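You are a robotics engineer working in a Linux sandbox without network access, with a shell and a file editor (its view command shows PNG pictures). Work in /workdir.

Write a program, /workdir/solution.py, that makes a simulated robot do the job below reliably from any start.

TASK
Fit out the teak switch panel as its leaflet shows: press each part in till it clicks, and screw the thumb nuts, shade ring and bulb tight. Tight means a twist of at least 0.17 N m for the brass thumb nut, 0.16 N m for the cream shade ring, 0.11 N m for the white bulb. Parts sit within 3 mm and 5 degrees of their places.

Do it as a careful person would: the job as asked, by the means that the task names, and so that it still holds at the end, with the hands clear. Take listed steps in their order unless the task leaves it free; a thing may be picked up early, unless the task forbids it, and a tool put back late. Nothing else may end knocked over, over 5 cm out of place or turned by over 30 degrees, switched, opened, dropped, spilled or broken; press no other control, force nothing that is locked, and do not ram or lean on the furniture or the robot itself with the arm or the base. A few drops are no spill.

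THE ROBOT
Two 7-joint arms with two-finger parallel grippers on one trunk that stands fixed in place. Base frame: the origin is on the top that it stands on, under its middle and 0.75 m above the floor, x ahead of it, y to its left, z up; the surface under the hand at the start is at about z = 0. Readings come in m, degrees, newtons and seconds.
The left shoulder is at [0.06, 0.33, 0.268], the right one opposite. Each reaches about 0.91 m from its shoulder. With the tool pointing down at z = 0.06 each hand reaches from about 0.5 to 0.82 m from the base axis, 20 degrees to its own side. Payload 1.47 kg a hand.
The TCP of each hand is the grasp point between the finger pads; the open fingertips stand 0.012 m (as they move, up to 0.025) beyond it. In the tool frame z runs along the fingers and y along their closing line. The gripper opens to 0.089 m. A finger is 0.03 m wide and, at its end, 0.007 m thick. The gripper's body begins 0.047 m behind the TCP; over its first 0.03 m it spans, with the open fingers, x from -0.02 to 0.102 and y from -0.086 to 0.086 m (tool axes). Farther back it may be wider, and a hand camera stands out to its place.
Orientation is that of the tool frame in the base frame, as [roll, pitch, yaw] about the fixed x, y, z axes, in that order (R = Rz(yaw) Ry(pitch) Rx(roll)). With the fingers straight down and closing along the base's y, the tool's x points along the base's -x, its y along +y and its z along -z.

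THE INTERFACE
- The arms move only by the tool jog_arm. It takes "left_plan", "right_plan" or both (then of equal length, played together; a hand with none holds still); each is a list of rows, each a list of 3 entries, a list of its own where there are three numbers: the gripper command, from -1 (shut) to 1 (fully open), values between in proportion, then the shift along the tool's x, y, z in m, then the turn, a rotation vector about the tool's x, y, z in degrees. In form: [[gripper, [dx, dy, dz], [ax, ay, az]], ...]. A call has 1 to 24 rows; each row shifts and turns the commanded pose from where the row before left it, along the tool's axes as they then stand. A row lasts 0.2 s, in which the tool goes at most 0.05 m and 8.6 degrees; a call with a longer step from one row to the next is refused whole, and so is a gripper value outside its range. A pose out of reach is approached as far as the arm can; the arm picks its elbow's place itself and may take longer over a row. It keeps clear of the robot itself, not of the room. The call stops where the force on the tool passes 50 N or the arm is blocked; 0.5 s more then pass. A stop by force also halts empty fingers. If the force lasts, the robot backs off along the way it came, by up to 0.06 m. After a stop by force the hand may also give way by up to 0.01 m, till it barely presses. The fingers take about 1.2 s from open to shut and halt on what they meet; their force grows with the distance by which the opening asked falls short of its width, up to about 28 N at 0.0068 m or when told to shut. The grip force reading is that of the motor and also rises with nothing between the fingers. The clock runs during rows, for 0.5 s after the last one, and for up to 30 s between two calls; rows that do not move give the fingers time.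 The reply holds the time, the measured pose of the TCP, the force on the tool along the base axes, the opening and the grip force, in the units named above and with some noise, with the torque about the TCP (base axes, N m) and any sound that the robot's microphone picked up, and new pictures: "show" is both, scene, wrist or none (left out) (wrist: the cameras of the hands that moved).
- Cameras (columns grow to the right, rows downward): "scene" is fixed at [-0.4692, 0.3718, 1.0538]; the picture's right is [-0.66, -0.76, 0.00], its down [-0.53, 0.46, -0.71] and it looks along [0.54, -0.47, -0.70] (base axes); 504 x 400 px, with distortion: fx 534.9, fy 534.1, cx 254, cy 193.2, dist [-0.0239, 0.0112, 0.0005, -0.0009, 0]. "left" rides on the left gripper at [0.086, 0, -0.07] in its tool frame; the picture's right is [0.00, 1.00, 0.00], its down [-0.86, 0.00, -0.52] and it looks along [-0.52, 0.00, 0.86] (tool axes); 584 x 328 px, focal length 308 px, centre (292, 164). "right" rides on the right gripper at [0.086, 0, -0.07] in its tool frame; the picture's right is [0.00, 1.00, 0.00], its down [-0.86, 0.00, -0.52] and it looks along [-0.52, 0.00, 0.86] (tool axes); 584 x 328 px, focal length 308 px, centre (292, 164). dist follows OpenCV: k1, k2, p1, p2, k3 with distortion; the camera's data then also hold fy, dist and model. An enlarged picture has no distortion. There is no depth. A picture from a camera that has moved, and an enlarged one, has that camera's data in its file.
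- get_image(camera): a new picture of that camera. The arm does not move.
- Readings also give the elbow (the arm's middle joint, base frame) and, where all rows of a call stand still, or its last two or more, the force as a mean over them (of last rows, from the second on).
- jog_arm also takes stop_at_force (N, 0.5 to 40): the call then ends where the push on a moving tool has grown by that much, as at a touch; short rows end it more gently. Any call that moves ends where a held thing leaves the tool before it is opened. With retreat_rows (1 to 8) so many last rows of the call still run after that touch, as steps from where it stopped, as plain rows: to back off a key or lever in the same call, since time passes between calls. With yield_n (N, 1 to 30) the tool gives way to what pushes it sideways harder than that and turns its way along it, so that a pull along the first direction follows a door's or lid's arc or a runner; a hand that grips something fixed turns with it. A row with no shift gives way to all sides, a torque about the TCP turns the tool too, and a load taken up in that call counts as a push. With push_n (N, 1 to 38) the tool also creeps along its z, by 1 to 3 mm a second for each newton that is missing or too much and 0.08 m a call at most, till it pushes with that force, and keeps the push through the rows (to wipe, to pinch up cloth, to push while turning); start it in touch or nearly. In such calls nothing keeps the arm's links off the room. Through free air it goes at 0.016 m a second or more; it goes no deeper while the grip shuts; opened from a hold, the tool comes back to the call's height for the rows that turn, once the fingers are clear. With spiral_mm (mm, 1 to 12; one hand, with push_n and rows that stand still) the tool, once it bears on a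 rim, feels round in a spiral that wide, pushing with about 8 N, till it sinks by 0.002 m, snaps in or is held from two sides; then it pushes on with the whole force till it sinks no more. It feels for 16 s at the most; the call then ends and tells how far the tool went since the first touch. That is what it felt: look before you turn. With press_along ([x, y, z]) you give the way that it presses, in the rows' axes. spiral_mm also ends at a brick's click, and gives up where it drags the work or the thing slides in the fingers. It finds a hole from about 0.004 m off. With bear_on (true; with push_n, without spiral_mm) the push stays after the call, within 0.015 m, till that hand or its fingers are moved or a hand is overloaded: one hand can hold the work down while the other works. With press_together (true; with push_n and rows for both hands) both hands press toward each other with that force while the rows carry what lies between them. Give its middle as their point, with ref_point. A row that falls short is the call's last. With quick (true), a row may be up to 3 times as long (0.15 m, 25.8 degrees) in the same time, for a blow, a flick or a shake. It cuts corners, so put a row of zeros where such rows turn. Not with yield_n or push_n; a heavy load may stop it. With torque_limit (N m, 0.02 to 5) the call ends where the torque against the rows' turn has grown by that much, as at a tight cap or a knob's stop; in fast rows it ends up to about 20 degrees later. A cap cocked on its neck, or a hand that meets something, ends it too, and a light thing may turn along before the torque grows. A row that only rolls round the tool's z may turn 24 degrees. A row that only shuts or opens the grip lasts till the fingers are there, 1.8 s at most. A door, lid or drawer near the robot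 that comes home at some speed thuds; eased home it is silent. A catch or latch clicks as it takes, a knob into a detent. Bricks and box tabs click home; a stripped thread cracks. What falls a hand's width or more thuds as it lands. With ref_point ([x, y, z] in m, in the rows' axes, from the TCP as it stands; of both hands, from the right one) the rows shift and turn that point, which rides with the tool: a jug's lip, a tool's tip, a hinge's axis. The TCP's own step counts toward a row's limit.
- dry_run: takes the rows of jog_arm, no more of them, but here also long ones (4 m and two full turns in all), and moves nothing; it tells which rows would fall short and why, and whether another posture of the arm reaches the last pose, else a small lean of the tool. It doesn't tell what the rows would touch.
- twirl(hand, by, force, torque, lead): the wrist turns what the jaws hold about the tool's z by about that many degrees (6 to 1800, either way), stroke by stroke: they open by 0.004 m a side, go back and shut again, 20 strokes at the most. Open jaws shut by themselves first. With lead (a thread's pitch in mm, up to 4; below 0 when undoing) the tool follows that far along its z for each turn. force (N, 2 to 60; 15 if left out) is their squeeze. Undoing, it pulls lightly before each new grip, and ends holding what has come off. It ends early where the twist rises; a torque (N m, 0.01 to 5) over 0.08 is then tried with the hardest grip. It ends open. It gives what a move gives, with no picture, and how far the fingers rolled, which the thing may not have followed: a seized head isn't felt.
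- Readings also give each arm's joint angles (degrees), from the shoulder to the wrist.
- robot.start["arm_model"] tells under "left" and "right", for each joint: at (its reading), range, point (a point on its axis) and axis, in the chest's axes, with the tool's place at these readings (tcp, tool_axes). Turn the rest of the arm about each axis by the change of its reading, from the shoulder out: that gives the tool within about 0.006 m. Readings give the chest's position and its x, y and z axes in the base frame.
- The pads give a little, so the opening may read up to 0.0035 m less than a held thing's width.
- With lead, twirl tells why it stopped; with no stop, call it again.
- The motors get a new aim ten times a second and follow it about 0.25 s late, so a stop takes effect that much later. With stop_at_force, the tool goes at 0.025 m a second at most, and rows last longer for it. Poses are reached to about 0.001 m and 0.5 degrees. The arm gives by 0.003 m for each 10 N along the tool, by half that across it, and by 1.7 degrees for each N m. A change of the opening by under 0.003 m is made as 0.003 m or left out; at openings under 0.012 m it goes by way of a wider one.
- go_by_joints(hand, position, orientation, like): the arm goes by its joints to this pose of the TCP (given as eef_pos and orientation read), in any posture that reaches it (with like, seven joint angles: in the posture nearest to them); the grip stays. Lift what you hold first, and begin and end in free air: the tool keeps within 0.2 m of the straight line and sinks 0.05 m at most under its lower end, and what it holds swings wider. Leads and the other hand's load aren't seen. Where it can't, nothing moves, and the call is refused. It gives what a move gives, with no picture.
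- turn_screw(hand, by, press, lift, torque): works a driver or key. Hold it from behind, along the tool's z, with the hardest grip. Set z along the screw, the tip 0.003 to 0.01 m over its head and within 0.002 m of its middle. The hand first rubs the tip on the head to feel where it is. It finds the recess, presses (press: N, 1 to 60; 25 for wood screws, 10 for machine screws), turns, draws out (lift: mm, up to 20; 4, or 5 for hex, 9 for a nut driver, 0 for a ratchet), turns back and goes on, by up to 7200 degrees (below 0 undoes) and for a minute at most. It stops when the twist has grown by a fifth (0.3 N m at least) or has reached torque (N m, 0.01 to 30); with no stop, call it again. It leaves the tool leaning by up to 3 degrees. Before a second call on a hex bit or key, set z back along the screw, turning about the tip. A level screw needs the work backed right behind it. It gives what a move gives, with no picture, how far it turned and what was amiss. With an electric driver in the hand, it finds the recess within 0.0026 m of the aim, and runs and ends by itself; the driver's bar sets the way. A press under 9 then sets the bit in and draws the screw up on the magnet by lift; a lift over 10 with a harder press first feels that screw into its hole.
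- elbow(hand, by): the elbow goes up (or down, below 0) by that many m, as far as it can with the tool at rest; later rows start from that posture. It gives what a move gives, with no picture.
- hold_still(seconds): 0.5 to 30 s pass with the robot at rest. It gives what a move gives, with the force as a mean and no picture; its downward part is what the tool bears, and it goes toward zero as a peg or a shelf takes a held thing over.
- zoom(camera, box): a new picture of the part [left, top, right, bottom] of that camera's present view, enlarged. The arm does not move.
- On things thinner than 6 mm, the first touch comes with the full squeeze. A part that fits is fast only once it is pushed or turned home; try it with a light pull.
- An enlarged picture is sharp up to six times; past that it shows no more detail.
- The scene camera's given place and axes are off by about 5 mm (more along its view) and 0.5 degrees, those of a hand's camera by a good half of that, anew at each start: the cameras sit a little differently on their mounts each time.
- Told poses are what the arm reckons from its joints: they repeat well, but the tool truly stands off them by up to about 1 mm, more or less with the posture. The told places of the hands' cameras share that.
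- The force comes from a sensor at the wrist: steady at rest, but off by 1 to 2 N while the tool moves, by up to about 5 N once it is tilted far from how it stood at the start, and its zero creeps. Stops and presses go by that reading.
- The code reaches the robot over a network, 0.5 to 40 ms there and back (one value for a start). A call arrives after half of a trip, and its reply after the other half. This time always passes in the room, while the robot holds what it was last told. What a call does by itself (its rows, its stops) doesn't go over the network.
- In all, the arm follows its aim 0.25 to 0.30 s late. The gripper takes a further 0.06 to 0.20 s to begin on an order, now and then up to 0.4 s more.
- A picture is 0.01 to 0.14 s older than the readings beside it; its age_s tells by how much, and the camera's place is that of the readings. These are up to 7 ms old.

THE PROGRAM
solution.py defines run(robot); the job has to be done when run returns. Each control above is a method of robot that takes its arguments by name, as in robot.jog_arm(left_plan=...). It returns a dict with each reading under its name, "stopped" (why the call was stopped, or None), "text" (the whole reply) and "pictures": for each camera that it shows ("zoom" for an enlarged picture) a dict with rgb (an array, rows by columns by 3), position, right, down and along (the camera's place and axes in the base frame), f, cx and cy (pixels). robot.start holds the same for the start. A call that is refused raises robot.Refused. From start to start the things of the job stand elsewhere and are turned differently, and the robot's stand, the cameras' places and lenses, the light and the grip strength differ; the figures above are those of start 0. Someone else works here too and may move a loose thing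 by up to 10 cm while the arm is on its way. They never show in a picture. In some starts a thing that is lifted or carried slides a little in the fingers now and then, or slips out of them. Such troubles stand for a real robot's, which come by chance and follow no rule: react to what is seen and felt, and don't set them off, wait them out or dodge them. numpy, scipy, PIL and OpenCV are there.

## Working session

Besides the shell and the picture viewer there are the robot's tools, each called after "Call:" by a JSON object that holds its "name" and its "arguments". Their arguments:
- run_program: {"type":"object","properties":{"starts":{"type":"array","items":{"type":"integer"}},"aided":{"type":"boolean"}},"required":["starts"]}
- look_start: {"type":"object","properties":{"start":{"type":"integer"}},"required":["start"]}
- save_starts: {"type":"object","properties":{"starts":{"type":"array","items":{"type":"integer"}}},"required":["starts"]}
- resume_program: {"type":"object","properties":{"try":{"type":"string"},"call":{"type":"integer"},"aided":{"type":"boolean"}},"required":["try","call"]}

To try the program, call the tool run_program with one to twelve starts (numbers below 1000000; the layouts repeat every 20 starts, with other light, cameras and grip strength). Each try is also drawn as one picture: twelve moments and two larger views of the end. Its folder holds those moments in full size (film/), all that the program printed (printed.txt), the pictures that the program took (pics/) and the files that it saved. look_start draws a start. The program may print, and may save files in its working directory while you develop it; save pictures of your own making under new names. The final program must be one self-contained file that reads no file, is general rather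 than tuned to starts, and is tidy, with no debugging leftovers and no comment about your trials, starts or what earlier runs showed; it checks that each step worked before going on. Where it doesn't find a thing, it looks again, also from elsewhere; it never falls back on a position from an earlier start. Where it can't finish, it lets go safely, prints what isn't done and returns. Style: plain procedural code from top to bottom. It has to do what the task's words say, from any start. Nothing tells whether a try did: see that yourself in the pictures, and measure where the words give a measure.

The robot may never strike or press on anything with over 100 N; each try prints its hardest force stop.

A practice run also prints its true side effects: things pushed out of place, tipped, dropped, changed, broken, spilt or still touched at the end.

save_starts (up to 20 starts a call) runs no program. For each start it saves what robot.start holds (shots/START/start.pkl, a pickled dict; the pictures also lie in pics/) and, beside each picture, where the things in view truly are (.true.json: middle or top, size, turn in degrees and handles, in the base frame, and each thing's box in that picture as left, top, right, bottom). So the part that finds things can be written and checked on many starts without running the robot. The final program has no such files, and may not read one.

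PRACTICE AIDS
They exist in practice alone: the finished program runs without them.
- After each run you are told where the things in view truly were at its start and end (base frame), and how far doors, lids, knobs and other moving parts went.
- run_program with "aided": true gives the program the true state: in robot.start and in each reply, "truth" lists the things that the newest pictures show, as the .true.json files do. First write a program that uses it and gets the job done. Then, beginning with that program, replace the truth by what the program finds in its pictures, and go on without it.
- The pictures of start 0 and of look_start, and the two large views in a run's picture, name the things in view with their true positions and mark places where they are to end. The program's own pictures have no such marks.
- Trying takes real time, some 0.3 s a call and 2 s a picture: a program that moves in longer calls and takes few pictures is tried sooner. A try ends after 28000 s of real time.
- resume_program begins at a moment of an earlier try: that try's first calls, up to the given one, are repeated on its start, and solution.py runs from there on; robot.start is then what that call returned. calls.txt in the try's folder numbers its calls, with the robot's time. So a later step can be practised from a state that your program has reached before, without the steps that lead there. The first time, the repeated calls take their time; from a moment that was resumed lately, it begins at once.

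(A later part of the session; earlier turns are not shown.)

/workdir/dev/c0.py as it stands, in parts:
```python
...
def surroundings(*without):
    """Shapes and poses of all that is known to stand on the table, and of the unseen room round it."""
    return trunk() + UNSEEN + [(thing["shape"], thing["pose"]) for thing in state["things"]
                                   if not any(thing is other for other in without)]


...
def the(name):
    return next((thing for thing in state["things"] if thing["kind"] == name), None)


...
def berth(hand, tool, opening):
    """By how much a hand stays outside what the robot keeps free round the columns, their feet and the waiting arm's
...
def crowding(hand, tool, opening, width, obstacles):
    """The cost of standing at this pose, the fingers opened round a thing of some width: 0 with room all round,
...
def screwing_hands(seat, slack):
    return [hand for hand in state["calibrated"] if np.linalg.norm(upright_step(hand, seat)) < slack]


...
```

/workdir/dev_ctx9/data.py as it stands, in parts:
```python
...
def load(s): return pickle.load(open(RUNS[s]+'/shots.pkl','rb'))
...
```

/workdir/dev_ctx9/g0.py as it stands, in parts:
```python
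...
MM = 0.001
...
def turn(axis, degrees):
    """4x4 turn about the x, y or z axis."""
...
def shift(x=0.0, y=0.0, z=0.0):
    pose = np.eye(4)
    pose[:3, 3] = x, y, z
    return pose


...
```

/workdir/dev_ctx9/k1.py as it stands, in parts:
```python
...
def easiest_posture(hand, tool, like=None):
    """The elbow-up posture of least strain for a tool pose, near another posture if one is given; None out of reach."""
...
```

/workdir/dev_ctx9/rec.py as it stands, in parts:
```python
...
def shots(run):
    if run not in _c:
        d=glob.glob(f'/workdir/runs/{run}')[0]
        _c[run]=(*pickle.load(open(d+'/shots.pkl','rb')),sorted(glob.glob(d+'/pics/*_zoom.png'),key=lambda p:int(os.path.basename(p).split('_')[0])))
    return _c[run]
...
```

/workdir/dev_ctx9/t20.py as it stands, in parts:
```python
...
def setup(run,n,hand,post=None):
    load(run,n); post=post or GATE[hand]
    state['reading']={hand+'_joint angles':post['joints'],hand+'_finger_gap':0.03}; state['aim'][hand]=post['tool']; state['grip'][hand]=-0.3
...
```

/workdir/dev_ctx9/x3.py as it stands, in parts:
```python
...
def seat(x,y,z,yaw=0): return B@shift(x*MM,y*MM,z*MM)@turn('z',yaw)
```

Call:
{"name": "run_program", "arguments": {"starts": [111,113,109,101,103,106,107,108,102,105], "aided": true}}

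```text
start 111: the program ran to its end; ended at 1784 s after 1210 calls; force stops 0; side effects: none; picture: runs/042_start111/film.png
truly, at the start (base frame, m): teak board middle [0.257, -0.354, 0.034], turned -88.0 degrees; cream cover strip middle [0.393, -0.325, 0.005], turned 89.0 degrees; red indicator module middle [0.386, 0.085, 0.022], turned -131.0 degrees; white switch module middle [0.201, -0.086, 0.022], turned 67.0 degrees; white switch module middle [0.062, -0.236, 0.022], turned -17.0 degrees; brown switch module middle [0.526, 0.054, 0.022], turned 144.0 degrees; white switch module middle [0.347, -0.119, 0.022], turned 39.0 degrees; brown switch module middle [0.262, -0.023, 0.022], turned -103.0 degrees; black bell push module middle [0.177, 0.046, 0.022], turned -56.0 degrees; brass thumb nut middle [0.457, -0.106, 0.009], turned -12.0 degrees; brass thumb nut middle [0.514, -0.034, 0.009], turned 77.0 degrees; porcelain fuse carrier middle [0.097, -0.063, 0.022], turned -79.0 degrees; porcelain fuse carrier middle [0.366, -0.033, 0.022], turned 133.0 degrees; white socket module middle [0.123, -0.648, 0.015], turned 160.0 degrees; brown socket module middle [0.022, -0.677, 0.015], turned 29.0 degrees; black charger middle [0.516, -0.655, 0.011], turned -136.0 degrees
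truly, at the end (base frame, m): teak board middle [0.266, -0.36, 0.034], turned -88.0 degrees; cream cover strip middle [0.22, -0.333, 0.051], turned 93.0 degrees; red indicator module middle [0.217, -0.245, 0.037], turned 92.0 degrees; white switch module middle [0.219, -0.303, 0.037], turned 92.0 degrees; white switch module middle [0.221, -0.361, 0.037], turned -87.0 degrees; brown switch module middle [0.223, -0.39, 0.037], turned -88.0 degrees; white switch module middle [0.218, -0.274, 0.037], turned 92.0 degrees; brown switch module middle [0.22, -0.332, 0.037], turned 93.0 degrees; black bell push module middle [0.224, -0.419, 0.038], turned 93.0 degrees; brass thumb nut middle [0.215, -0.219, 0.065], turned 148.0 degrees; brass thumb nut middle [0.225, -0.445, 0.065], turned -133.0 degrees; porcelain fuse carrier middle [0.299, -0.224, 0.038], turned 93.0 degrees; porcelain fuse carrier middle [0.301, -0.263, 0.038], turned 93.0 degrees; white socket module middle [0.303, -0.32, 0.031], turned -88.0 degrees; brown socket module middle [0.305, -0.384, 0.031], turned -88.0 degrees; black charger middle [0.303, -0.32, 0.06], turned -88.0 degrees
All parts are fitted.

start 113: the program ran to its end; ended at 1895 s after 1230 calls; force stops 0; side effects: none; picture: runs/042_start113/film.png
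truly, at the start (base frame, m): teak board middle [0.292, -0.222, 0.034], turned -87.0 degrees; cream cover strip middle [0.425, -0.22, 0.005], turned -90.0 degrees; red indicator module middle [0.129, 0.208, 0.022], turned 120.0 degrees; white switch module middle [0.261, 0.114, 0.022], turned -66.0 degrees; white switch module middle [0.37, 0.105, 0.022], turned -26.0 degrees; brown switch module middle [0.18, 0.149, 0.022], turned -86.0 degrees; white switch module middle [0.132, -0.189, 0.022], turned -13.0 degrees; brown switch module middle [0.222, 0.2, 0.022], turned -120.0 degrees; black bell push module middle [0.196, 0.001, 0.022], turned 3.0 degrees; brass thumb nut middle [0.086, -0.251, 0.009], turned 116.0 degrees; brass thumb nut middle [0.084, -0.158, 0.009], turned -74.0 degrees; porcelain fuse carrier middle [0.105, -0.013, 0.022], turned -102.0 degrees; porcelain fuse carrier middle [0.381, 0.034, 0.022], turned -174.0 degrees; white socket module middle [0.159, -0.605, 0.015], turned 164.0 degrees; brown socket module middle [0.343, -0.65, 0.015], turned -174.0 degrees; black charger middle [0.255, -0.684, 0.011], turned 79.0 degrees
truly, at the end (base frame, m): teak board middle [0.292, -0.222, 0.034], turned -87.0 degrees; cream cover strip middle [0.245, -0.195, 0.051], turned -87.0 degrees; red indicator module middle [0.241, -0.108, 0.037], turned -87.0 degrees; white switch module middle [0.244, -0.166, 0.037], turned -87.0 degrees; white switch module middle [0.243, -0.137, 0.038], turned 93.0 degrees; brown switch module middle [0.248, -0.252, 0.038], turned -87.0 degrees; white switch module middle [0.247, -0.223, 0.037], turned 93.0 degrees; brown switch module middle [0.245, -0.195, 0.037], turned -87.0 degrees; black bell push module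 middle [0.25, -0.281, 0.037], turned -88.0 degrees; brass thumb nut middle [0.251, -0.307, 0.065], turned 3.0 degrees; brass thumb nut middle [0.239, -0.082, 0.065], turned 116.0 degrees; porcelain fuse carrier middle [0.325, -0.125, 0.038], turned -87.0 degrees; porcelain fuse carrier middle [0.323, -0.086, 0.038], turned -87.0 degrees; white socket module middle [0.328, -0.182, 0.031], turned -87.0 degrees; brown socket module middle [0.331, -0.246, 0.031], turned -87.0 degrees; black charger middle [0.328, -0.182, 0.06], turned -87.0 degrees
All parts are fitted.

start 109: the program ran to its end; ended at 1696 s after 1170 calls; force stops 0; side effects: none; picture: runs/042_start109/film.png
truly, at the start (base frame, m): teak board middle [0.291, -0.545, 0.034], turned -87.0 degrees; cream cover strip middle [0.432, -0.483, 0.005], turned -89.0 degrees; red indicator module middle [0.012, -0.249, 0.022], turned 170.0 degrees; white switch module middle [0.089, -0.107, 0.022], turned 17.0 degrees; white switch module middle [0.515, -0.242, 0.022], turned -3.0 degrees; brown switch module middle [0.17, -0.366, 0.022], turned -180.0 degrees; white switch module middle [0.451, -0.18, 0.022], turned 158.0 degrees; brown switch module middle [0.249, -0.3, 0.022], turned 18.0 degrees; black bell push module middle [0.362, -0.154, 0.022], turned 10.0 degrees; brass thumb nut middle [0.343, -0.24, 0.009], turned 8.0 degrees; brass thumb nut middle [0.227, -0.21, 0.009], turned -179.0 degrees; porcelain fuse carrier middle [0.025, -0.143, 0.022], turned -88.0 degrees; porcelain fuse carrier middle [0.317, -0.31, 0.022], turned -139.0 degrees; white socket module middle [0.115, -0.566, 0.015], turned 99.0 degrees; brown socket module middle [0.101, -0.807,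 0.015], turned -89.0 degrees; black charger middle [0.323, -0.788, 0.011], turned -13.0 degrees
truly, at the end (base frame, m): teak board middle [0.3, -0.551, 0.034], turned -84.0 degrees; cream cover strip middle [0.252, -0.526, 0.051], turned 96.0 degrees; red indicator module middle [0.244, -0.439, 0.037], turned 95.0 degrees; white switch module middle [0.255, -0.554, 0.038], turned -85.0 degrees; white switch module middle [0.249, -0.497, 0.037], turned -84.0 degrees; brown switch module middle [0.258, -0.583, 0.038], turned 96.0 degrees; white switch module middle [0.247, -0.468, 0.038], turned 96.0 degrees; brown switch module middle [0.252, -0.526, 0.038], turned -85.0 degrees; black bell push module middle [0.261, -0.612, 0.037], turned -86.0 degrees; brass thumb nut middle [0.263, -0.638, 0.065], turned -158.0 degrees; brass thumb nut middle [0.241, -0.413, 0.065], turned 21.0 degrees; porcelain fuse carrier middle [0.328, -0.453, 0.038], turned 96.0 degrees; porcelain fuse carrier middle [0.325, -0.413, 0.038], turned -84.0 degrees; white socket module middle [0.334, -0.509, 0.031], turned 96.0 degrees; brown socket module middle [0.34, -0.573, 0.031], turned -85.0 degrees; black charger middle [0.334, -0.51, 0.061], turned 96.0 degrees
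white module: the fingers didn't get the white module
All parts are fitted.

start 101: the program ran to its end; ended at 1958 s after 1384 calls; force stops 0; side effects: none; picture: runs/042_start101/film.png
truly, at the start (base frame, m): teak board middle [0.263, -0.018, 0.034], turned -92.0 degrees; cream cover strip middle [0.411, -0.073, 0.005], turned -81.0 degrees; red indicator module middle [0.177, 0.194, 0.022], turned -161.0 degrees; white switch module middle [0.452, 0.373, 0.022], turned -123.0 degrees; white switch module middle [0.094, -0.012, 0.022], turned 26.0 degrees; brown switch module middle [0.314, 0.236, 0.022], turned 90.0 degrees; white switch module middle [0.293, 0.288, 0.022], turned -94.0 degrees; brown switch module middle [0.427, 0.265, 0.022], turned 94.0 degrees; brass thumb nut middle [0.387, 0.33, 0.009], turned -172.0 degrees; brass thumb nut middle [0.448, 0.19, 0.009], turned 56.0 degrees; porcelain fuse carrier middle [0.267, 0.389, 0.022], turned 140.0 degrees; porcelain fuse carrier middle [0.185, 0.444, 0.022], turned -68.0 degrees; white socket module middle [0.256, -0.399, 0.015], turned 162.0 degrees; brown socket module middle [0.126, -0.103, 0.015], turned 20.0 degrees; black charger middle [0.514, -0.314, 0.011], turned 165.0 degrees; green night light middle [0.032, -0.115, 0.031], turned 91.0 degrees
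truly, at the end (base frame, m): teak board middle [0.262, -0.019, 0.034], turned -92.0 degrees; cream cover strip middle [0.218, 0.011, 0.051], turned -92.0 degrees; white switch module middle [0.219, 0.041, 0.037], turned 88.0 degrees; white switch module middle [0.217, -0.017, 0.037], turned -92.0 degrees; brown switch module middle [0.218, 0.012, 0.037], turned 88.0 degrees; white switch module middle [0.22, 0.07, 0.038], turned -92.0 degrees; brown switch module middle [0.216, -0.046, 0.038], turned 88.0 degrees; black bell push module middle [0.215, -0.075, 0.037], turned -91.0 degrees; brass thumb nut middle [0.214, -0.101, 0.065], turned 149.0 degrees; brass thumb nut middle [0.222, 0.125, 0.065], turned -2.0 degrees; porcelain fuse carrier middle [0.303, 0.074, 0.038], turned 88.0 degrees; white socket module middle [0.301, 0.017, 0.031], turned -92.0 degrees; brown socket module middle [0.299, -0.047, 0.031], turned -92.0 degrees; black charger middle [0.301, 0.017, 0.06], turned -92.0 degrees; green night light middle [0.299, -0.046, 0.061], turned -92.0 degrees; grey regulator module middle [0.212, -0.152, 0.036], turned -2.0 degrees
brown module: the part isn't seen between the fingers
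brown module: the fingers didn't get the brown module
white module: the arm was stopped on its way
All parts are fitted.

start 103: the program ran to its end; ended at 1780 s after 1210 calls; force stops 0; side effects: none; picture: runs/042_start103/film.png
truly, at the start (base frame, m): teak board middle [0.277, -0.449, 0.034], turned -92.0 degrees; cream cover strip middle [0.42, -0.401, 0.005], turned -92.0 degrees; red indicator module middle [0.167, -0.163, 0.022], turned 153.0 degrees; white switch module middle [0.439, -0.057, 0.022], turned 154.0 degrees; white switch module middle [0.248, -0.127, 0.022], turned -33.0 degrees; brown switch module middle [0.543, -0.199, 0.022], turned -14.0 degrees; brass thumb nut middle [0.112, -0.476, 0.009], turned 153.0 degrees; brass thumb nut middle [0.272, -0.22, 0.009], turned -10.0 degrees; porcelain fuse carrier middle [0.346, -0.058, 0.022], turned -66.0 degrees; porcelain fuse carrier middle [0.362, -0.226, 0.022], turned -39.0 degrees; white socket module middle [0.27, -0.699, 0.015], turned 80.0 degrees; brown socket module middle [0.35, -0.767, 0.015], turned -173.0 degrees; black charger middle [0.412, -0.567, 0.011], turned 79.0 degrees; green night light middle [0.146, -0.562, 0.031], turned 23.0 degrees; grey regulator module middle [0.112, -0.817, 0.021], turned -124.0 degrees; black regulator knob middle [0.101, -0.634, 0.01], turned 111.0 degrees
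truly, at the end (base frame, m): teak board middle [0.276, -0.448, 0.034], turned -92.0 degrees; cream cover strip middle [0.233, -0.416, 0.051], turned -92.0 degrees; red indicator module middle [0.235, -0.329, 0.037], turned -92.0 degrees; white switch module middle [0.234, -0.387, 0.038], turned -92.0 degrees; white switch module middle [0.235, -0.358, 0.037], turned -92.0 degrees; brown switch module middle [0.233, -0.416, 0.038], turned -92.0 degrees; white switch module middle [0.232, -0.445, 0.038], turned 88.0 degrees; brown switch module middle [0.231, -0.474, 0.038], turned 89.0 degrees; black bell push module middle [0.23, -0.503, 0.037], turned 88.0 degrees; brass thumb nut middle [0.229, -0.529, 0.065], turned 158.0 degrees; brass thumb nut middle [0.236, -0.303, 0.065], turned 59.0 degrees; porcelain fuse carrier middle [0.318, -0.354, 0.038], turned -92.0 degrees; porcelain fuse carrier middle [0.319, -0.314, 0.038], turned -92.0 degrees; white socket module middle [0.316, -0.411, 0.031], turned 88.0 degrees; brown socket module middle [0.314, -0.475, 0.031], turned 88.0 degrees; black charger middle [0.316, -0.41, 0.06], turned -92.0 degrees
All parts are fitted.

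start 106: the program ran to its end; ended at 1212 s after 1031 calls; force stops 0; side effects: none; picture: runs/042_start106/film.png
truly, at the start (base frame, m): teak board middle [0.257, -0.239, 0.034], turned -87.0 degrees; cream cover strip middle [0.397, -0.239, 0.005], turned -94.0 degrees; red indicator module middle [0.256, 0.079, 0.022], turned 20.0 degrees; white switch module middle [0.314, 0.053, 0.022], turned 16.0 degrees; white switch module middle [0.417, 0.11, 0.022], turned -164.0 degrees; brown switch module middle [0.073, -0.111, 0.022], turned -17.0 degrees; white switch module middle [0.342, 0.128, 0.022], turned 101.0 degrees; brown switch module middle [0.102, 0.207, 0.022], turned 37.0 degrees; black bell push module middle [0.289, 0.219, 0.022], turned 56.0 degrees; brass thumb nut middle [0.406, 0.047, 0.009], turned 21.0 degrees; brass thumb nut middle [0.307, -0.033, 0.009], turned -107.0 degrees; porcelain fuse carrier middle [0.042, 0.097, 0.022], turned -99.0 degrees; porcelain fuse carrier middle [0.18, 0.012, 0.022], turned -114.0 degrees; white socket module middle [0.502, -0.631, 0.015], turned -157.0 degrees; brown socket module middle [0.082, -0.231, 0.015], turned -123.0 degrees; black charger middle [0.312, -0.53, 0.011], turned 157.0 degrees
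truly, at the end (base frame, m): teak board middle [0.257, -0.238, 0.034], turned -88.0 degrees; cream cover strip middle [0.211, -0.211, 0.051], turned -87.0 degrees; red indicator module middle [0.207, -0.123, 0.037], turned -87.0 degrees; white switch module middle [0.209, -0.152, 0.037], turned -87.0 degrees; white switch module middle [0.21, -0.181, 0.037], turned 92.0 degrees; brown switch module middle [0.211, -0.211, 0.038], turned -88.0 degrees; white switch module middle [0.213, -0.239, 0.037], turned 92.0 degrees; brown switch module middle [0.214, -0.268, 0.037], turned 92.0 degrees; black bell push module middle [0.215, -0.297, 0.037], turned 93.0 degrees; brass thumb nut middle [0.409, -0.215, 0.009], turned -37.0 degrees; brass thumb nut middle [0.206, -0.098, 0.065], turned -75.0 degrees; porcelain fuse carrier middle [0.042, 0.097, 0.022], turned -99.0 degrees; porcelain fuse carrier middle [0.18, 0.012, 0.022], turned -114.0 degrees; white socket module middle [0.502, -0.631, 0.015], turned -157.0 degrees; brown socket module middle [0.082, -0.231, 0.015], turned -123.0 degrees; black charger middle [0.312, -0.53, 0.011], turned 157.0 degrees
Not done: thumb nut, fuse carrier, fuse carrier, white socket, brown socket, shade ring, regulator, bulb, knob, charger, night light

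start 107: the program ran to its end; ended at 2027 s after 1373 calls; force stops 0; side effects: none; picture: runs/042_start107/film.png
truly, at the start (base frame, m): teak board middle [0.281, -0.246, 0.034], turned -91.0 degrees; cream cover strip middle [0.439, -0.241, 0.005], turned -88.0 degrees; red indicator module middle [0.248, 0.205, 0.022], turned 151.0 degrees; white switch module middle [0.341, 0.167, 0.022], turned 38.0 degrees; white switch module middle [0.291, 0.021, 0.022], turned -4.0 degrees; brown switch module middle [0.126, 0.143, 0.022], turned 99.0 degrees; white switch module middle [0.074, -0.062, 0.022], turned 116.0 degrees; brown switch module middle [0.101, 0.037, 0.022], turned -87.0 degrees; black bell push module middle [0.289, 0.098, 0.022], turned 162.0 degrees; brass thumb nut middle [0.19, 0.004, 0.009], turned -45.0 degrees; brass thumb nut middle [0.371, 0.017, 0.009], turned 66.0 degrees; porcelain fuse carrier middle [0.522, 0.056, 0.022], turned -21.0 degrees; porcelain fuse carrier middle [0.547, 0.14, 0.022], turned 137.0 degrees; white socket module middle [0.345, -0.526, 0.015], turned 63.0 degrees; brown socket module middle [0.359, -0.667, 0.015], turned 119.0 degrees; black charger middle [0.423, -0.415, 0.011], turned 119.0 degrees
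truly, at the end (base frame, m): teak board middle [0.28, -0.245, 0.034], turned -91.0 degrees; cream cover strip middle [0.235, -0.215, 0.051], turned -91.0 degrees; red indicator module middle [0.238, -0.127, 0.037], turned 89.0 degrees; white switch module middle [0.235, -0.243, 0.037], turned -91.0 degrees; white switch module middle [0.237, -0.156, 0.037], turned -92.0 degrees; brown switch module middle [0.235, -0.272, 0.038], turned 89.0 degrees; white switch module middle [0.237, -0.185, 0.037], turned 89.0 degrees; brown switch module middle [0.236, -0.214, 0.037], turned -91.0 degrees; black bell push module middle [0.234, -0.301, 0.037], turned 90.0 degrees; brass thumb nut middle [0.238, -0.101, 0.065], turned -167.0 degrees; brass thumb nut middle [0.233, -0.327, 0.065], turned 76.0 degrees; porcelain fuse carrier middle [0.322, -0.111, 0.038], turned -91.0 degrees; porcelain fuse carrier middle [0.32, -0.152, 0.038], turned -91.0 degrees; white socket module middle [0.319, -0.208, 0.031], turned 88.0 degrees; brown socket module middle [0.317, -0.272, 0.031], turned -91.0 degrees; black charger middle [0.319, -0.208, 0.06], turned -92.0 degrees
white module: the arm was stopped on its way
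white module: the part has slid too far to be set down there
fuse carrier: the fingers didn't get the fuse carrier
All parts are fitted.

start 108: the program ran to its end; ended at 2192 s after 1525 calls; force stops 0; side effects: none; picture: runs/042_start108/film.png
truly, at the start (base frame, m): teak board middle [0.285, -0.097, 0.034], turned -91.0 degrees; cream cover strip middle [0.425, -0.07, 0.005], turned -90.0 degrees; red indicator module middle [0.414, 0.21, 0.022], turned -128.0 degrees; white switch module middle [0.237, 0.265, 0.022], turned 158.0 degrees; white switch module middle [0.246, 0.421, 0.022], turned -2.0 degrees; brown switch module middle [0.004, 0.089, 0.022], turned 1.0 degrees; white switch module middle [0.409, 0.315, 0.022], turned -177.0 degrees; brown switch module middle [0.345, 0.354, 0.022], turned 159.0 degrees; black bell push module middle [0.183, 0.343, 0.022], turned -7.0 degrees; brass thumb nut middle [0.511, 0.182, 0.009], turned -16.0 degrees; brass thumb nut middle [0.301, 0.206, 0.009], turned -15.0 degrees; porcelain fuse carrier middle [0.362, 0.115, 0.022], turned -117.0 degrees; porcelain fuse carrier middle [0.207, 0.118, 0.022], turned -151.0 degrees; white socket module middle [0.299, -0.474, 0.015], turned 137.0 degrees; black charger middle [0.192, -0.445, 0.011], turned -60.0 degrees; green night light middle [0.413, -0.161, 0.041], turned 122.0 degrees
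truly, at the end (base frame, m): teak board middle [0.284, -0.098, 0.034], turned -91.0 degrees; cream cover strip middle [0.239, -0.066, 0.051], turned -91.0 degrees; red indicator module middle [0.241, 0.02, 0.037], turned -91.0 degrees; white switch module middle [0.241, -0.009, 0.038], turned 89.0 degrees; white switch module middle [0.24, -0.096, 0.038], turned -91.0 degrees; brown switch module middle [0.24, -0.067, 0.038], turned -91.0 degrees; white switch module middle [0.241, -0.038, 0.038], turned 89.0 degrees; brown switch module middle [0.239, -0.125, 0.038], turned 89.0 degrees; black bell push module middle [0.238, -0.154, 0.038], turned -91.0 degrees; brass thumb nut middle [0.238, -0.18, 0.065], turned -86.0 degrees; brass thumb nut middle [0.242, 0.046, 0.065], turned 21.0 degrees; porcelain fuse carrier middle [0.325, 0.036, 0.038], turned -91.0 degrees; porcelain fuse carrier middle [0.324, -0.003, 0.038], turned 89.0 degrees; white socket module middle [0.323, -0.06, 0.031], turned -91.0 degrees; brown socket module middle [0.322, -0.124, 0.031], turned -91.0 degrees; black charger middle [0.323, -0.06, 0.06], turned -91.0 degrees
brown module: the part isn't seen between the fingers
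white socket: the arm was stopped on its way
regulator: the regulator didn't come up
All parts are fitted.

start 102: the program ran to its end; ended at 1741 s after 1192 calls; force stops 0; side effects: none; picture: runs/042_start102/film.png
truly, at the start (base frame, m): teak board middle [0.275, -0.25, 0.034], turned -90.0 degrees; cream cover strip middle [0.415, -0.129, 0.005], turned -83.0 degrees; red indicator module middle [0.33, 0.23, 0.022], turned -88.0 degrees; white switch module middle [0.289, 0.018, 0.022], turned -6.0 degrees; white switch module middle [0.326, 0.145, 0.022], turned -46.0 degrees; brown switch module middle [0.142, 0.119, 0.022], turned 45.0 degrees; white switch module middle [0.176, 0.052, 0.022], turned 175.0 degrees; brown switch module middle [0.13, -0.202, 0.022], turned -91.0 degrees; black bell push module middle [0.031, 0.149, 0.022], turned 29.0 degrees; brass thumb nut middle [0.237, 0.056, 0.009], turned 38.0 degrees; brass thumb nut middle [0.41, 0.045, 0.009], turned 171.0 degrees; porcelain fuse carrier middle [0.499, 0.107, 0.022], turned 90.0 degrees; porcelain fuse carrier middle [0.148, -0.058, 0.022], turned -5.0 degrees; white socket module middle [0.283, -0.568, 0.015], turned -38.0 degrees; green night light middle [0.416, -0.336, 0.031], turned 65.0 degrees; black regulator knob middle [0.368, -0.527, 0.01], turned 122.0 degrees
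truly, at the end (base frame, m): teak board middle [0.274, -0.249, 0.034], turned -90.0 degrees; cream cover strip middle [0.23, -0.22, 0.051], turned -90.0 degrees; red indicator module middle [0.23, -0.132, 0.037], turned -90.0 degrees; white switch module middle [0.23, -0.161, 0.037], turned -90.0 degrees; white switch module middle [0.23, -0.248, 0.037], turned -90.0 degrees; brown switch module middle [0.23, -0.219, 0.037], turned -91.0 degrees; white switch module middle [0.23, -0.19, 0.037], turned 90.0 degrees; brown switch module middle [0.23, -0.277, 0.038], turned 89.0 degrees; black bell push module middle [0.23, -0.306, 0.037], turned -90.0 degrees; brass thumb nut middle [0.229, -0.332, 0.065], turned 76.0 degrees; brass thumb nut middle [0.23, -0.106, 0.065], turned 149.0 degrees; porcelain fuse carrier middle [0.313, -0.154, 0.038], turned 90.0 degrees; porcelain fuse carrier middle [0.313, -0.114, 0.038], turned 90.0 degrees; white socket module middle [0.313, -0.211, 0.031], turned 90.0 degrees; brown socket module middle [0.312, -0.275, 0.031], turned -90.0 degrees; black charger middle [0.313, -0.211, 0.06], turned -90.0 degrees
knob: the fingers met something at the knob
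All parts are fitted.

start 105: the program ran to its end; ended at 2033 s after 1543 calls; force stops 0; side effects: none; picture: runs/042_start105/film.png
truly, at the start (base frame, m): teak board middle [0.275, -0.35, 0.034], turned -90.0 degrees; cream cover strip middle [0.42, -0.318, 0.005], turned -90.0 degrees; red indicator module middle [0.142, -0.228, 0.022], turned 105.0 degrees; white switch module middle [0.179, 0.104, 0.022], turned 50.0 degrees; white switch module middle [0.073, -0.179, 0.022], turned 101.0 degrees; brown switch module middle [0.124, -0.025, 0.022], turned -113.0 degrees; white switch module middle [0.27, 0.028, 0.022], turned 115.0 degrees; brown switch module middle [0.344, -0.147, 0.022], turned 100.0 degrees; black bell push module middle [0.461, 0.021, 0.022], turned 176.0 degrees; brass thumb nut middle [0.039, -0.131, 0.009], turned -167.0 degrees; brass thumb nut middle [0.483, -0.059, 0.009], turned 152.0 degrees; porcelain fuse carrier middle [0.361, -0.015, 0.022], turned 72.0 degrees; porcelain fuse carrier middle [0.261, -0.066, 0.022], turned 52.0 degrees; white socket module middle [0.104, -0.566, 0.015], turned 22.0 degrees; brown socket module middle [0.141, -0.46, 0.015], turned 150.0 degrees; black charger middle [0.28, -0.682, 0.011], turned 70.0 degrees
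truly, at the end (base frame, m): teak board middle [0.275, -0.35, 0.034], turned -90.0 degrees; cream cover strip middle [0.23, -0.32, 0.051], turned -90.0 degrees; red indicator module middle [0.23, -0.233, 0.037], turned 90.0 degrees; white switch module middle [0.23, -0.349, 0.037], turned -90.0 degrees; white switch module middle [0.23, -0.291, 0.038], turned 90.0 degrees; brown switch module middle [0.23, -0.378, 0.037], turned 90.0 degrees; white switch module middle [0.23, -0.262, 0.037], turned 90.0 degrees; brown switch module middle [0.23, -0.32, 0.037], turned 90.0 degrees; black bell push module middle [0.23, -0.407, 0.038], turned -90.0 degrees; brass thumb nut middle [0.229, -0.433, 0.065], turned -69.0 degrees; brass thumb nut middle [0.23, -0.207, 0.065], turned -135.0 degrees; porcelain fuse carrier middle [0.313, -0.215, 0.038], turned 90.0 degrees; porcelain fuse carrier middle [0.313, -0.255, 0.038], turned -90.0 degrees; white socket module middle [0.313, -0.312, 0.031], turned -90.0 degrees; brown socket module middle [0.312, -0.376, 0.031], turned 90.0 degrees; black charger middle [0.313, -0.312, 0.06], turned -90.0 degrees
white module: the fingers didn't get the white module
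charger: no fingertip gets to the charger
charger: no fingertip gets to the charger
All parts are fitted.
```

```bash
cd /workdir/runs; awk '/===== \(.thumb nut/{n++} n==2' 042_start106/log.txt | grep -vE '^(  t|SPOT|SHOT|HOVER|HELD|SETTLE|LOOK)' | cut -c1-250 | head -70; echo; awk '/===== \(.charger/{n++} n==1' 042_start105/log.txt | grep -vE '^(  t|SPOT|SHOT|HELD|SETTLE)' | cut -c1-200 | head -70
```

```text
===== ('thumb nut', (83, -45, 56)) 765 93
REHEARSED left -2.0 True
JOINTS OFF [-18.  -0.  18.   0.  -1.  -0.   1.]
PLAN thumb nut left seat False c-2.0 w24 o40 s0/0 a0 [0.405 0.047 0.009] [0.3   0.037 0.   ]
REHEARSED left -2.0 True
PLAN thumb nut left seat False c-2.0 w24 o40 s0/0 a0 [0.3   0.036 0.009] [0.318 0.061 0.   ]
REHEARSED left -2.0 True
PLAN thumb nut left seat False c-2.0 w24 o40 s0/0 a0 [0.319 0.06  0.009] [0.303 0.034 0.   ]
REHEARSED left -2.0 True
PLAN thumb nut left seat False c-2.0 w24 o40 s0/0 a0 [0.303 0.033 0.009] [0.318 0.061 0.   ]
REHEARSED left -2.0 True
PLAN thumb nut left seat False c-2.0 w24 o40 s0/0 a0 [0.318 0.059 0.009] [0.336 0.085 0.   ]
REHEARSED left -2.0 True
PLAN thumb nut left seat False c-2.0 w24 o40 s0/0 a0 [0.337 0.085 0.009] [0.315 0.055 0.   ]
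REHEARSED left -2.0 True
PLAN thumb nut left seat False c-2.0 w24 o40 s0/0 a0 [0.315 0.054 0.009] [0.327 0.082 0.   ]
REHEARSED left -2.0 True
PLAN thumb nut left seat False c-2.0 w24 o40 s0/0 a0 [0.327 0.082 0.009] [0.315 0.052 0.   ]
REHEARSED left -2.0 True
PLAN thumb nut left seat False c-2.0 w24 o40 s0/0 a0 [0.314 0.051 0.009] [0.327 0.079 0.   ]
REHEARSED left -2.0 True
PLAN thumb nut left seat False c-2.0 w24 o40 s0/0 a0 [0.327 0.08  0.009] [0.315 0.052 0.   ]
REHEARSED left -2.0 True
PLAN thumb nut left seat False c-2.0 w24 o40 s0/0 a0 [0.314 0.051 0.009] [0.327 0.079 0.   ]
REHEARSED left -2.0 True
PLAN thumb nut left seat False c-2.0 w24 o40 s0/0 a0 [0.328 0.08  0.009] [0.315 0.052 0.   ]
REHEARSED left -1.9 True
PLAN thumb nut left seat False c-1.9 w24 o40 s0/0 a0 [0.314 0.052 0.009] [ 0.405 -0.149  0.   ]
REHEARSED left -2.0 True
PLAN thumb nut left seat False c-2.0 w24 o40 s0/0 a0 [ 0.404 -0.151  0.009] [ 0.408 -0.215  0.   ]

===== ('charger', (-38, 38, 29.5)) 1617 98
LOOK charger [ 0.28  -0.682  0.011] [('charger', 0.7, 0.0, [1.0, -1.0, 0.0], [])]
REHEARSED right 6.7 True
PLAN charger right seat True c6.7 w36 o52 s50/40 a0 [ 0.281 -0.682  0.011] [ 0.313 -0.312  0.029]
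HOVER charger sure 0.82 share 0.82 [-0.927  0.877  0.   ] 1.4
BOARD [0.1  0.09 0.13] 0.8
LINE [ -1.355  -0.044 -22.009] 0.26
BOARD [ 0.15  0.39 -0.17] 0.8
LINE [-8.844 -0.396  4.353] 14.35
BOARD [-0.4   0.11  0.02] 0.82
LINE [2.494 0.289 0.307] 0.9
BOARD [ 0.19 -0.39  0.  ] 0.82
LINE [-1.044  0.23  -0.852] 0.33
LOW [ 0.744  0.27  15.652]
SPIRAL [-0.256 -1.03  14.552]
BOARD [ 0.07  0.16 -0.02] 0.83
LINE [ -1.273   0.592 -18.712] 12.89
BOARD [ 0.22 -0.07 -0.05] 0.75
LINE [-11.037  -0.281  -2.058] 27.33
BOARD [-0.29  0.33  0.  ] 0.74
LINE [-0.689  0.44   0.601] 0.33
LOW [ 0.289 -0.14  14.999]
SPIRAL [-3.511  2.16   6.999]
PRESSED [-3.311  2.16   6.999] 0
FOOT [-1.926 -1.645  7.929] 2.1884499314813195
BOARD [-0.09 -0.47 -0.03] 0.77
SEEN charger [(-0.2, 0.33), (0.1, 0.32), (5.5, 0.13), (10.1, 0.13)]
TOP -43.78330774740978 0
BOARD [0.07 0.16 0.13] 0.75
SEEN charger [(0.7, 0.07), (4.1, 0.07), (4.7, 0.08), (10.9, 0.15)]
LOOK charger [ 0.313 -0.312  0.059] [('charger', 0.47, 0.0, [-33.0, 1.0, -15.0], [])]
SETBACK charger no fingertip gets to the charger
LOOK charger [ 0.28  -0.311  0.044] [('charger', 0.32, 0.0, [3.0, -2.0, 0.0], [])]
SETBACK charger no fingertip gets to the charger
LOOK charger [ 0.283 -0.312  0.044] [('charger', 0.42, 0.0, [0.0, 0.0, 0.0], [])]
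REHEARSED right 17.6 True
PLAN charger right seat False c17.6 w36 o43 s50/50 a0 [ 0.284 -0.312  0.044] [0.295 0.064 0.011]
HOVER charger sure 0.25 share 0.47 [1.493 0.655 0.   ] 0.8
JOINTS REFUSED it found no way there; nothing moved
JOINTS REFUSED it found no way there; nothing moved
JOINTS REFUSED it found no way there; nothing moved
JOINTS REFUSED it found no way there; nothing moved
TRAVEL no swing
LOOK charger [0.321 0.049 0.011] [('charger', 0.72, 0.0, [-0.0, -2.0, 0.0], [])]
REHEARSED right 7.2 True
PLAN charger right seat True c7.2 w36 o52 s35/55 a0 [0.321 0.047 0.011] [ 0.313 -0.312  0.029]
HOVER charger sure 0.54 share 0.92 [-0.191 -0.316  0.   ] 1.4
BOARD [-0.07 -0.22 -0.13] 0.82
LINE [ -0.11   -0.478 -23.126] 0.15
BOARD [-0.37  0.17  0.03] 0.81
LINE [0.66  0.092 0.354] 0.26
LOW [ 0.84  -0.292  3.946]
PRESSED [ 1.04  -0.292 -0.954] 1
BOARD [ 0.27 -0.11  0.03] 0.82
SEEN charger [(-2.1, 0.86), (3.2, 0.8), (3.8, 0.77), (9.6, 0.4)]
===== ('night light', (26, 38, 29.5)) 1986 122
LOOK night light [ 0.481 -0.645  0.031] [('night light', 0.84, 1.0, [-0.0, 0.0, 0.0], [])]
REHEARSED right 2.5 True
PLAN night light right seat True c2.5 w26 o42 s0/0 a0 [ 0.481 -0.645  0.031] [ 0.312 -0.376  0.029]
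HOVER night light sure 0.71 share 0.71 [ 0.202 -0.141  0.   ] 0.6
BOARD [ 0.39 -0.38  0.23] 0.83
LINE [  0.78    1.028 -22.932] 1.47
BOARD [-0.38 -0.11 -0.13] 0.79
LINE [ 0.247 -0.24   0.462] 1.0
LOW [-0.047 -0.16   6.338]
PRESSED [ 0.253  0.24  -0.262] 1
BOARD [0.44 0.13 0.1 ] 0.78
SEEN night light [(-0.4, 0.86), (-0.3, 0.85), (5.2, 0.49), (9.1, 0.44)]
```

```bash
cd /workdir/runs; awk '/===== \(.charger/{n++} n==1' 042_start105/log.txt | grep -vE '^(SPOT|SETTLE)' | cut -c1-175 | sed -n 14,95p; cd ../dev; cat > t24.py <<'E'
from t20 import *
SH=pickle.load(open('../runs/042_start106/shots.pkl','rb'))[0]; print(len(SH))
setup('042_start106',len(SH)-1,'right')
b=the('board')['pose']; seat=b@shift(83*MM,-45*MM,56*MM); print(seat[:3,3],screwing_hands(seat,0.011))
for hand in ['left']:
    for a in range(0,360,15):
        t=shift(*seat[:2,3],0.091)@turn('z',a)@turn('x',180); p=easiest_posture(hand,t)
        print('   ',a,p and (p['joints'].round(),round(p['strain'],1)),round(berth(hand,t,0.032)*1000,1), round(crowding(hand,t,0.032,0.024,surroundings()),1))
E
OMP_NUM_THREADS=1 python3 t24.py
```

```text
  t1629 jog r 356.0 -708.4 78.9 | 179.6 -49.8 160.9 F -1.8 0.5 -0.9 T 0.00 -0.07 -0.02 g 0.0516 0.1 q -29 54 -21 70 -6 103 151   
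SHOT 108
HOVER charger sure 0.82 share 0.82 [-0.927  0.877  0.   ] 1.4
  t1630 jog r 323.7 -697.1 51.1 | -179.8 -50.3 159.6 F -1.9 0.4 -0.7 T 0.01 -0.08 -0.06 g 0.0516 0.0 q -29 50 -22 82 -6 95 153   
  t1632 jog r 299.7 -689.3 30.8 | -179.8 -50.3 159.5 F -1.8 0.5 -0.7 T 0.01 -0.09 -0.03 g 0.0516 0.1 q -28 49 -22 90 -6 89 153 {'stop_at_force': 5}  
  t1633 jog r 299.7 -689.4 30.6 | -179.7 -50.3 159.5 F -1.6 0.2 -0.3 T 0.02 -0.07 -0.03 g 0.036 27.9 q -28 49 -22 90 -6 89 153   
  t1634 jog r 300.0 -689.5 80.9 | -179.7 -50.3 159.5 F -2.2 0.5 -1.4 T 0.02 -0.08 -0.04 g 0.036 27.9 q -27 44 -24 90 -7 94 152   
  t1636 jog r 300.3 -689.2 150.0 | -179.8 -50.3 159.5 F -1.9 0.2 -0.7 T 0.02 -0.12 -0.06 g 0.036 27.9 q -27 37 -24 87 -10 102 150   
  t1637 jog r 300.7 -689.1 210.0 | -179.7 -50.3 159.5 F -1.5 0.2 -1.4 T 0.04 -0.03 -0.05 g 0.036 26.1 q -26 34 -25 83 -12 110 148   
  t1641 go_ r 332.4 -312.0 210.0 | 179.6 39.9 -0.4 F -1.7 0.0 -0.7 T 0.02 -0.17 0.00 g 0.036 27.7 q -47 -4 49 124 3 98 0   
  t1642 jog r 332.4 -312.1 127.3 | 179.9 40.1 -0.3 F -1.9 0.0 -0.8 T 0.02 -0.17 -0.01 g 0.036 28.4 q -45 8 48 130 -2 84 6   
  t1643 jog r 332.5 -312.3 127.6 | 179.8 40.1 -0.3 F -1.9 0.0 -0.8 T 0.02 -0.17 -0.01 g 0.036 27.6 q -45 8 48 130 -2 85 6   
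SHOT 109
HELD charger [ 1.62 -0.46 -0.04] [ 0.  -0.1  0. ] 0.52 1
BOARD [0.1  0.09 0.13] 0.8
LINE [ -1.355  -0.044 -22.009] 0.26
  t1645 jog r 331.4 -311.6 105.2 | -179.6 39.8 0.0 F -1.9 0.1 -0.8 T 0.01 -0.17 0.01 g 0.036 27.3 q -49 12 52 132 -5 81 9   
  t1645 jog r 331.4 -311.7 105.3 | -179.6 39.8 0.0 F -1.8 0.0 -1.1 T 0.02 -0.13 0.00 g 0.036 28.4 q -49 12 52 132 -5 81 9   
SHOT 110
HELD charger [ 2.34 -0.01 -0.87] [ -0.  -14.5  -0. ] 0.61 31
BOARD [ 0.15  0.39 -0.17] 0.8
LINE [-8.844 -0.396  4.353] 14.35
  t1648 jog r 321.9 -312.3 109.6 | 179.9 25.3 0.0 F -1.3 -0.1 -0.6 T 0.04 -0.16 -0.02 g 0.036 27.8 q -49 -13 52 145 10 69 -7   
  t1648 jog r 321.8 -312.2 109.5 | 180.0 25.4 0.0 F -1.2 0.0 -0.6 T 0.02 -0.15 -0.01 g 0.036 27.9 q -49 -13 52 145 10 69 -7   
SHOT 111
HELD charger [-1.45  0.06  1.04] [ 0.   0.8 -0. ] 0.57 1
BOARD [-0.4   0.11  0.02] 0.82
LINE [2.494 0.289 0.307] 0.9
  t1650 jog r 324.8 -312.5 110.6 | -180.0 26.4 0.0 F -1.0 -0.2 -0.6 T 0.06 -0.12 -0.02 g 0.036 28.0 q -50 -11 52 144 9 70 -5   
  t1650 jog r 324.7 -312.6 110.6 | -180.0 26.4 0.0 F -1.2 -0.2 -0.9 T 0.05 -0.13 -0.02 g 0.036 27.8 q -50 -11 52 144 9 70 -5   
SHOT 112
HELD charger [ 0.64 -0.07 -0.41] [-0.  -0.1  0. ] 0.54 1
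BOARD [ 0.19 -0.39  0.  ] 0.82
LINE [-1.044  0.23  -0.852] 0.33
  t1652 jog r 323.2 -311.8 102.9 | 179.7 26.0 -0.6 F -1.3 0.2 0.2 T 0.06 -0.12 -0.01 g 0.036 27.5 q -50 -10 52 145 9 68 -4 {'stop_at_force': 7.0} STOP 
  t1654 jog r 324.4 -312.1 102.4 | 180.0 27.1 -0.4 F -0.9 0.0 10.4 T 0.06 0.05 0.01 g 0.036 27.8 q -50 -8 52 144 8 69 -3 {'push_n': 12, 'yield_n': 1}  
LOW [ 0.744  0.27  15.652]
  t1671 jog r 323.4 -313.4 101.3 | 179.8 27.4 -4.1 F 0.2 -2.1 6.4 T -0.03 0.01 0.02 g 0.036 27.7 q -48 -7 50 144 8 68 -1 {'push_n': 12, 'spiral_mm': 3}  ['the right tool went 
SPIRAL [-0.256 -1.03  14.552]
  t1672 jog r 322.2 -313.1 129.7 | -179.9 27.5 -2.8 F -1.2 0.1 -1.0 T 0.02 -0.11 -0.01 g 0.036 28.2 q -47 -13 48 142 10 74 -4   
  t1672 jog r 322.3 -313.1 129.6 | 180.0 27.4 -2.8 F -1.4 -0.1 -0.6 T 0.04 -0.17 -0.02 g 0.036 28.5 q -47 -13 48 142 10 74 -4   
  t1673 jog r 323.4 -313.8 130.8 | -179.9 27.4 -3.9 F -1.2 -0.2 -0.8 T 0.04 -0.14 -0.03 g 0.036 27.7 q -47 -13 47 142 10 75 -4   
  t1674 jog r 323.3 -313.8 150.6 | -180.0 27.4 -3.9 F -1.0 -0.1 -1.1 T 0.04 -0.08 -0.01 g 0.036 28.0 q -46 -16 46 140 11 79 -5   
  t1676 go_ r 323.3 -312.2 149.6 | -180.0 26.3 -0.3 F -1.1 -0.1 -0.8 T 0.04 -0.13 -0.01 g 0.036 28.7 q 6 -12 -4 142 1 76 3   
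  t1677 jog r 323.6 -312.6 132.9 | 180.0 26.2 -0.3 F -1.0 -0.2 -0.6 T 0.05 -0.12 -0.02 g 0.036 28.2 q 6 -10 -3 143 1 73 3   
  t1678 jog r 323.5 -312.6 132.7 | -180.0 26.3 -0.3 F -1.2 0.0 -0.8 T 0.03 -0.13 -0.01 g 0.036 27.6 q 6 -10 -3 143 1 73 3   
SHOT 113
HELD charger [-4.03  0.21  3.57] [  0.  -12.7   0. ] 0.67 31
BOARD [ 0.07  0.16 -0.02] 0.83
LINE [ -1.273   0.592 -18.712] 12.89
  t1680 jog r 321.9 -311.8 114.2 | 179.9 13.3 -0.1 F -0.5 0.0 -0.3 T 0.02 -0.07 -0.01 g 0.036 27.7 q 6 -20 -3 155 -0 58 4   
  t1681 jog r 322.1 -311.8 114.4 | 179.9 13.3 -0.1 F -0.7 -0.2 -0.4 T 0.04 -0.09 -0.01 g 0.036 27.8 q 6 -20 -3 155 -0 58 4   
SHOT 114
HELD charger [-3.44 -0.01 -3.3 ] [ -0.  -27.4   0. ] 0.89 31
BOARD [ 0.22 -0.07 -0.05] 0.75
LINE [-11.037  -0.281  -2.058] 27.33
  t1683 jog r 311.4 -312.1 111.6 | -179.9 -14.2 -0.5 F 0.0 -0.6 1.0 T 0.11 0.06 0.02 g 0.036 27.9 q 5 -51 -0 181 -2 36 7   
  t1684 jog r 311.5 -312.1 111.7 | -179.9 -14.2 -0.5 F 0.0 -0.6 1.0 T 0.11 0.05 0.01 g 0.036 28.0 q 5 -51 -0 181 -2 36 7   
SHOT 115
HELD charger [ 0.01  0.09 -0.04] [-0.   0.1  0. ] 0.87 1
BOARD [-0.29  0.33  0.  ] 0.74
LINE [-0.689  0.44   0.601] 0.33
  t1686 jog r 311.1 -311.9 105.2 | 179.7 -14.0 0.1 F -0.3 -0.7 1.7 T 0.06 -0.01 0.01 g 0.036 28.2 q 13 -49 -14 181 -20 35 18 {'stop_at_force': 7.0} STOP 
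  t1688 jog r 311.1 -311.8 104.3 | -180.0 -14.3 0.0 F -1.9 -0.8 10.6 T 0.14 -0.09 0.03 g 0.036 28.2 q 13 -50 -14 181 -20 34 17 {'push_n': 12, 'yield_n': 1}  
LOW [ 0.289 -0.14  14.999]
  t1696 jog r 307.3 -309.5 96.3 | 179.9 -14.0 -0.2 F -0.8 -0.7 2.8 T 0.13 0.01 0.02 g 0.036 27.9 q 15 -49 -18 182 -25 34 21 {'push_n': 12, 'spiral_mm': 3} STOP ['the right too
SPIRAL [-3.511  2.16   6.999]
  t1696 jog r 307.5 -309.5 96.3 | 179.9 -14.0 -0.3 F -0.3 -0.4 1.2 T 0.09 0.00 0.01 g 0.036 27.0 q 15 -49 -18 182 -25 34 21 {'push_n': 19, 'yield_n': 1}  ['right hand out of r
  t1697 jog r 307.5 -309.5 96.3 | 179.8 -14.1 -0.3 F -0.4 -0.2 1.7 T 0.08 0.00 0.01 g 0.036 28.0 q 15 -49 -18 182 -25 34 21 {'push_n': 26, 'yield_n': 1}  ['right hand out of r
  t1698 jog r 307.5 -309.5 96.3 | 179.8 -14.1 -0.3 F -0.8 -0.4 1.7 T 0.12 -0.04 0.01 g 0.036 27.9 q 15 -49 -18 182 -25 34 21 {'push_n': 26, 'yield_n': 1}  ['right hand out of 
  t1699 jog r 307.5 -309.5 96.3 | 179.8 -14.1 -0.3 F -0.5 -0.5 1.7 T 0.12 0.02 0.01 g 0.036 28.0 q 15 -49 -18 182 -25 34 21 {'push_n': 33, 'yield_n': 1}  ['right hand out of r
PRESSED [-3.311  2.16   6.999] 0
  t1699 jog r 307.6 -309.5 96.3 | 179.8 -14.1 -0.3 F -0.3 -0.3 1.5 T 0.10 0.02 0.01 g 0.036 27.9 q 15 -49 -18 182 -25 34 21   
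SHOT 116
HELD charger [ 0.58  0.01 -0.79] [-0.   2.1 -0. ] 0.59 1
FOOT [-1.926 -1.645  7.929] 2.1884499314813195
  t1700 jog r 307.6 -309.5 96.3 | 179.8 -14.1 -0.3 F -0.3 -0.6 1.5 T 0.12 0.02 0.01 g 0.0439 0.2 q 15 -49 -18 182 -25 34 21   
  t1702 jog r 307.3 -310.0 156.3 | 179.9 -14.1 -0.3 F -0.4 -0.3 1.0 T 0.06 -0.01 0.00 g 0.0439 0.0 q 19 -61 -16 176 -21 52 21   
  t1702 jog r 307.4 -310.0 156.3 | 179.8 -14.1 -0.3 F -0.3 -0.5 1.4 T 0.09 0.01 0.01 g 0.0439 0.0 q 19 -61 -16 176 -21 52 21   
SHOT 117
BOARD [-0.09 -0.47 -0.03] 0.77
SEEN charger [(-0.2, 0.33), (0.1, 0.32), (5.5, 0.13), (10.1, 0.13)]
102
[ 0.216 -0.323  0.056] ['left']
    0 (array([79., 49., -4., 68.,  3., 63., 75.]), 0.1) -3.9 inf
    15 (array([79., 49., -4., 68.,  3., 63., 90.]), 0.1) -3.9 inf
    30 (array([ 79.,  49.,  -4.,  68.,   3.,  63., 105.]), 0.1) -3.9 inf
    45 (array([ 79.,  49.,  -4.,  68.,   3.,  63., 120.]), 0.2) -3.9 inf
    60 (array([ 79.,  49.,  -4.,  68.,   3.,  63., 135.]), 0.3) -3.9 inf
    75 (array([ 79.,  49.,  -4.,  68.,   3.,  63., 150.]), 0.5) -3.9 inf
    90 (array([ 83.,  49., -11.,  68.,   9.,  64., 162.]), 0.8) -3.9 inf
    105 (array([  61.,   52.,   26.,   67.,  -22.,   66., -168.]), 1.3) -3.9 inf
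    120 (array([  70.,   49.,   11.,   68.,   -9.,   64., -159.]), 0.7) -3.9 inf
    135 (array([  74.,   49.,    3.,   68.,   -3.,   63., -147.]), 0.4) -3.9 inf
    150 (array([  74.,   49.,    3.,   68.,   -3.,   63., -132.]), 0.2) -3.9 inf
    165 (array([  74.,   49.,    3.,   68.,   -3.,   63., -117.]), 0.2) -11.8 inf
    180 (array([  74.,   49.,    3.,   68.,   -3.,   63., -102.]), 0.1) -32.7 inf
    195 (array([ 74.,  49.,   3.,  68.,  -3.,  63., -87.]), 0.1) -47.0 inf
    210 (array([ 74.,  49.,   3.,  68.,  -3.,  63., -72.]), 0.1) -45.3 inf
    225 (array([ 74.,  49.,   3.,  68.,  -3.,  63., -57.]), 0.1) -29.2 inf
    240 (array([ 74.,  49.,   3.,  68.,  -3.,  63., -42.]), 0.1) -7.8 inf
    255 (array([ 74.,  49.,   3.,  68.,  -3.,  63., -27.]), 0.1) -3.9 inf
    270 (array([ 74.,  49.,   3.,  68.,  -3.,  63., -12.]), 0.1) -3.9 inf
    285 (array([74., 49.,  3., 68., -3., 63.,  3.]), 0.1) -3.9 inf
    300 (array([74., 49.,  3., 68., -3., 63., 18.]), 0.1) -3.9 inf
    315 (array([74., 49.,  3., 68., -3., 63., 33.]), 0.1) -3.9 inf
    330 (array([74., 49.,  3., 68., -3., 63., 48.]), 0.1) -3.9 inf
    345 (array([74., 49.,  3., 68., -3., 63., 63.]), 0.1) -3.9 inf
```

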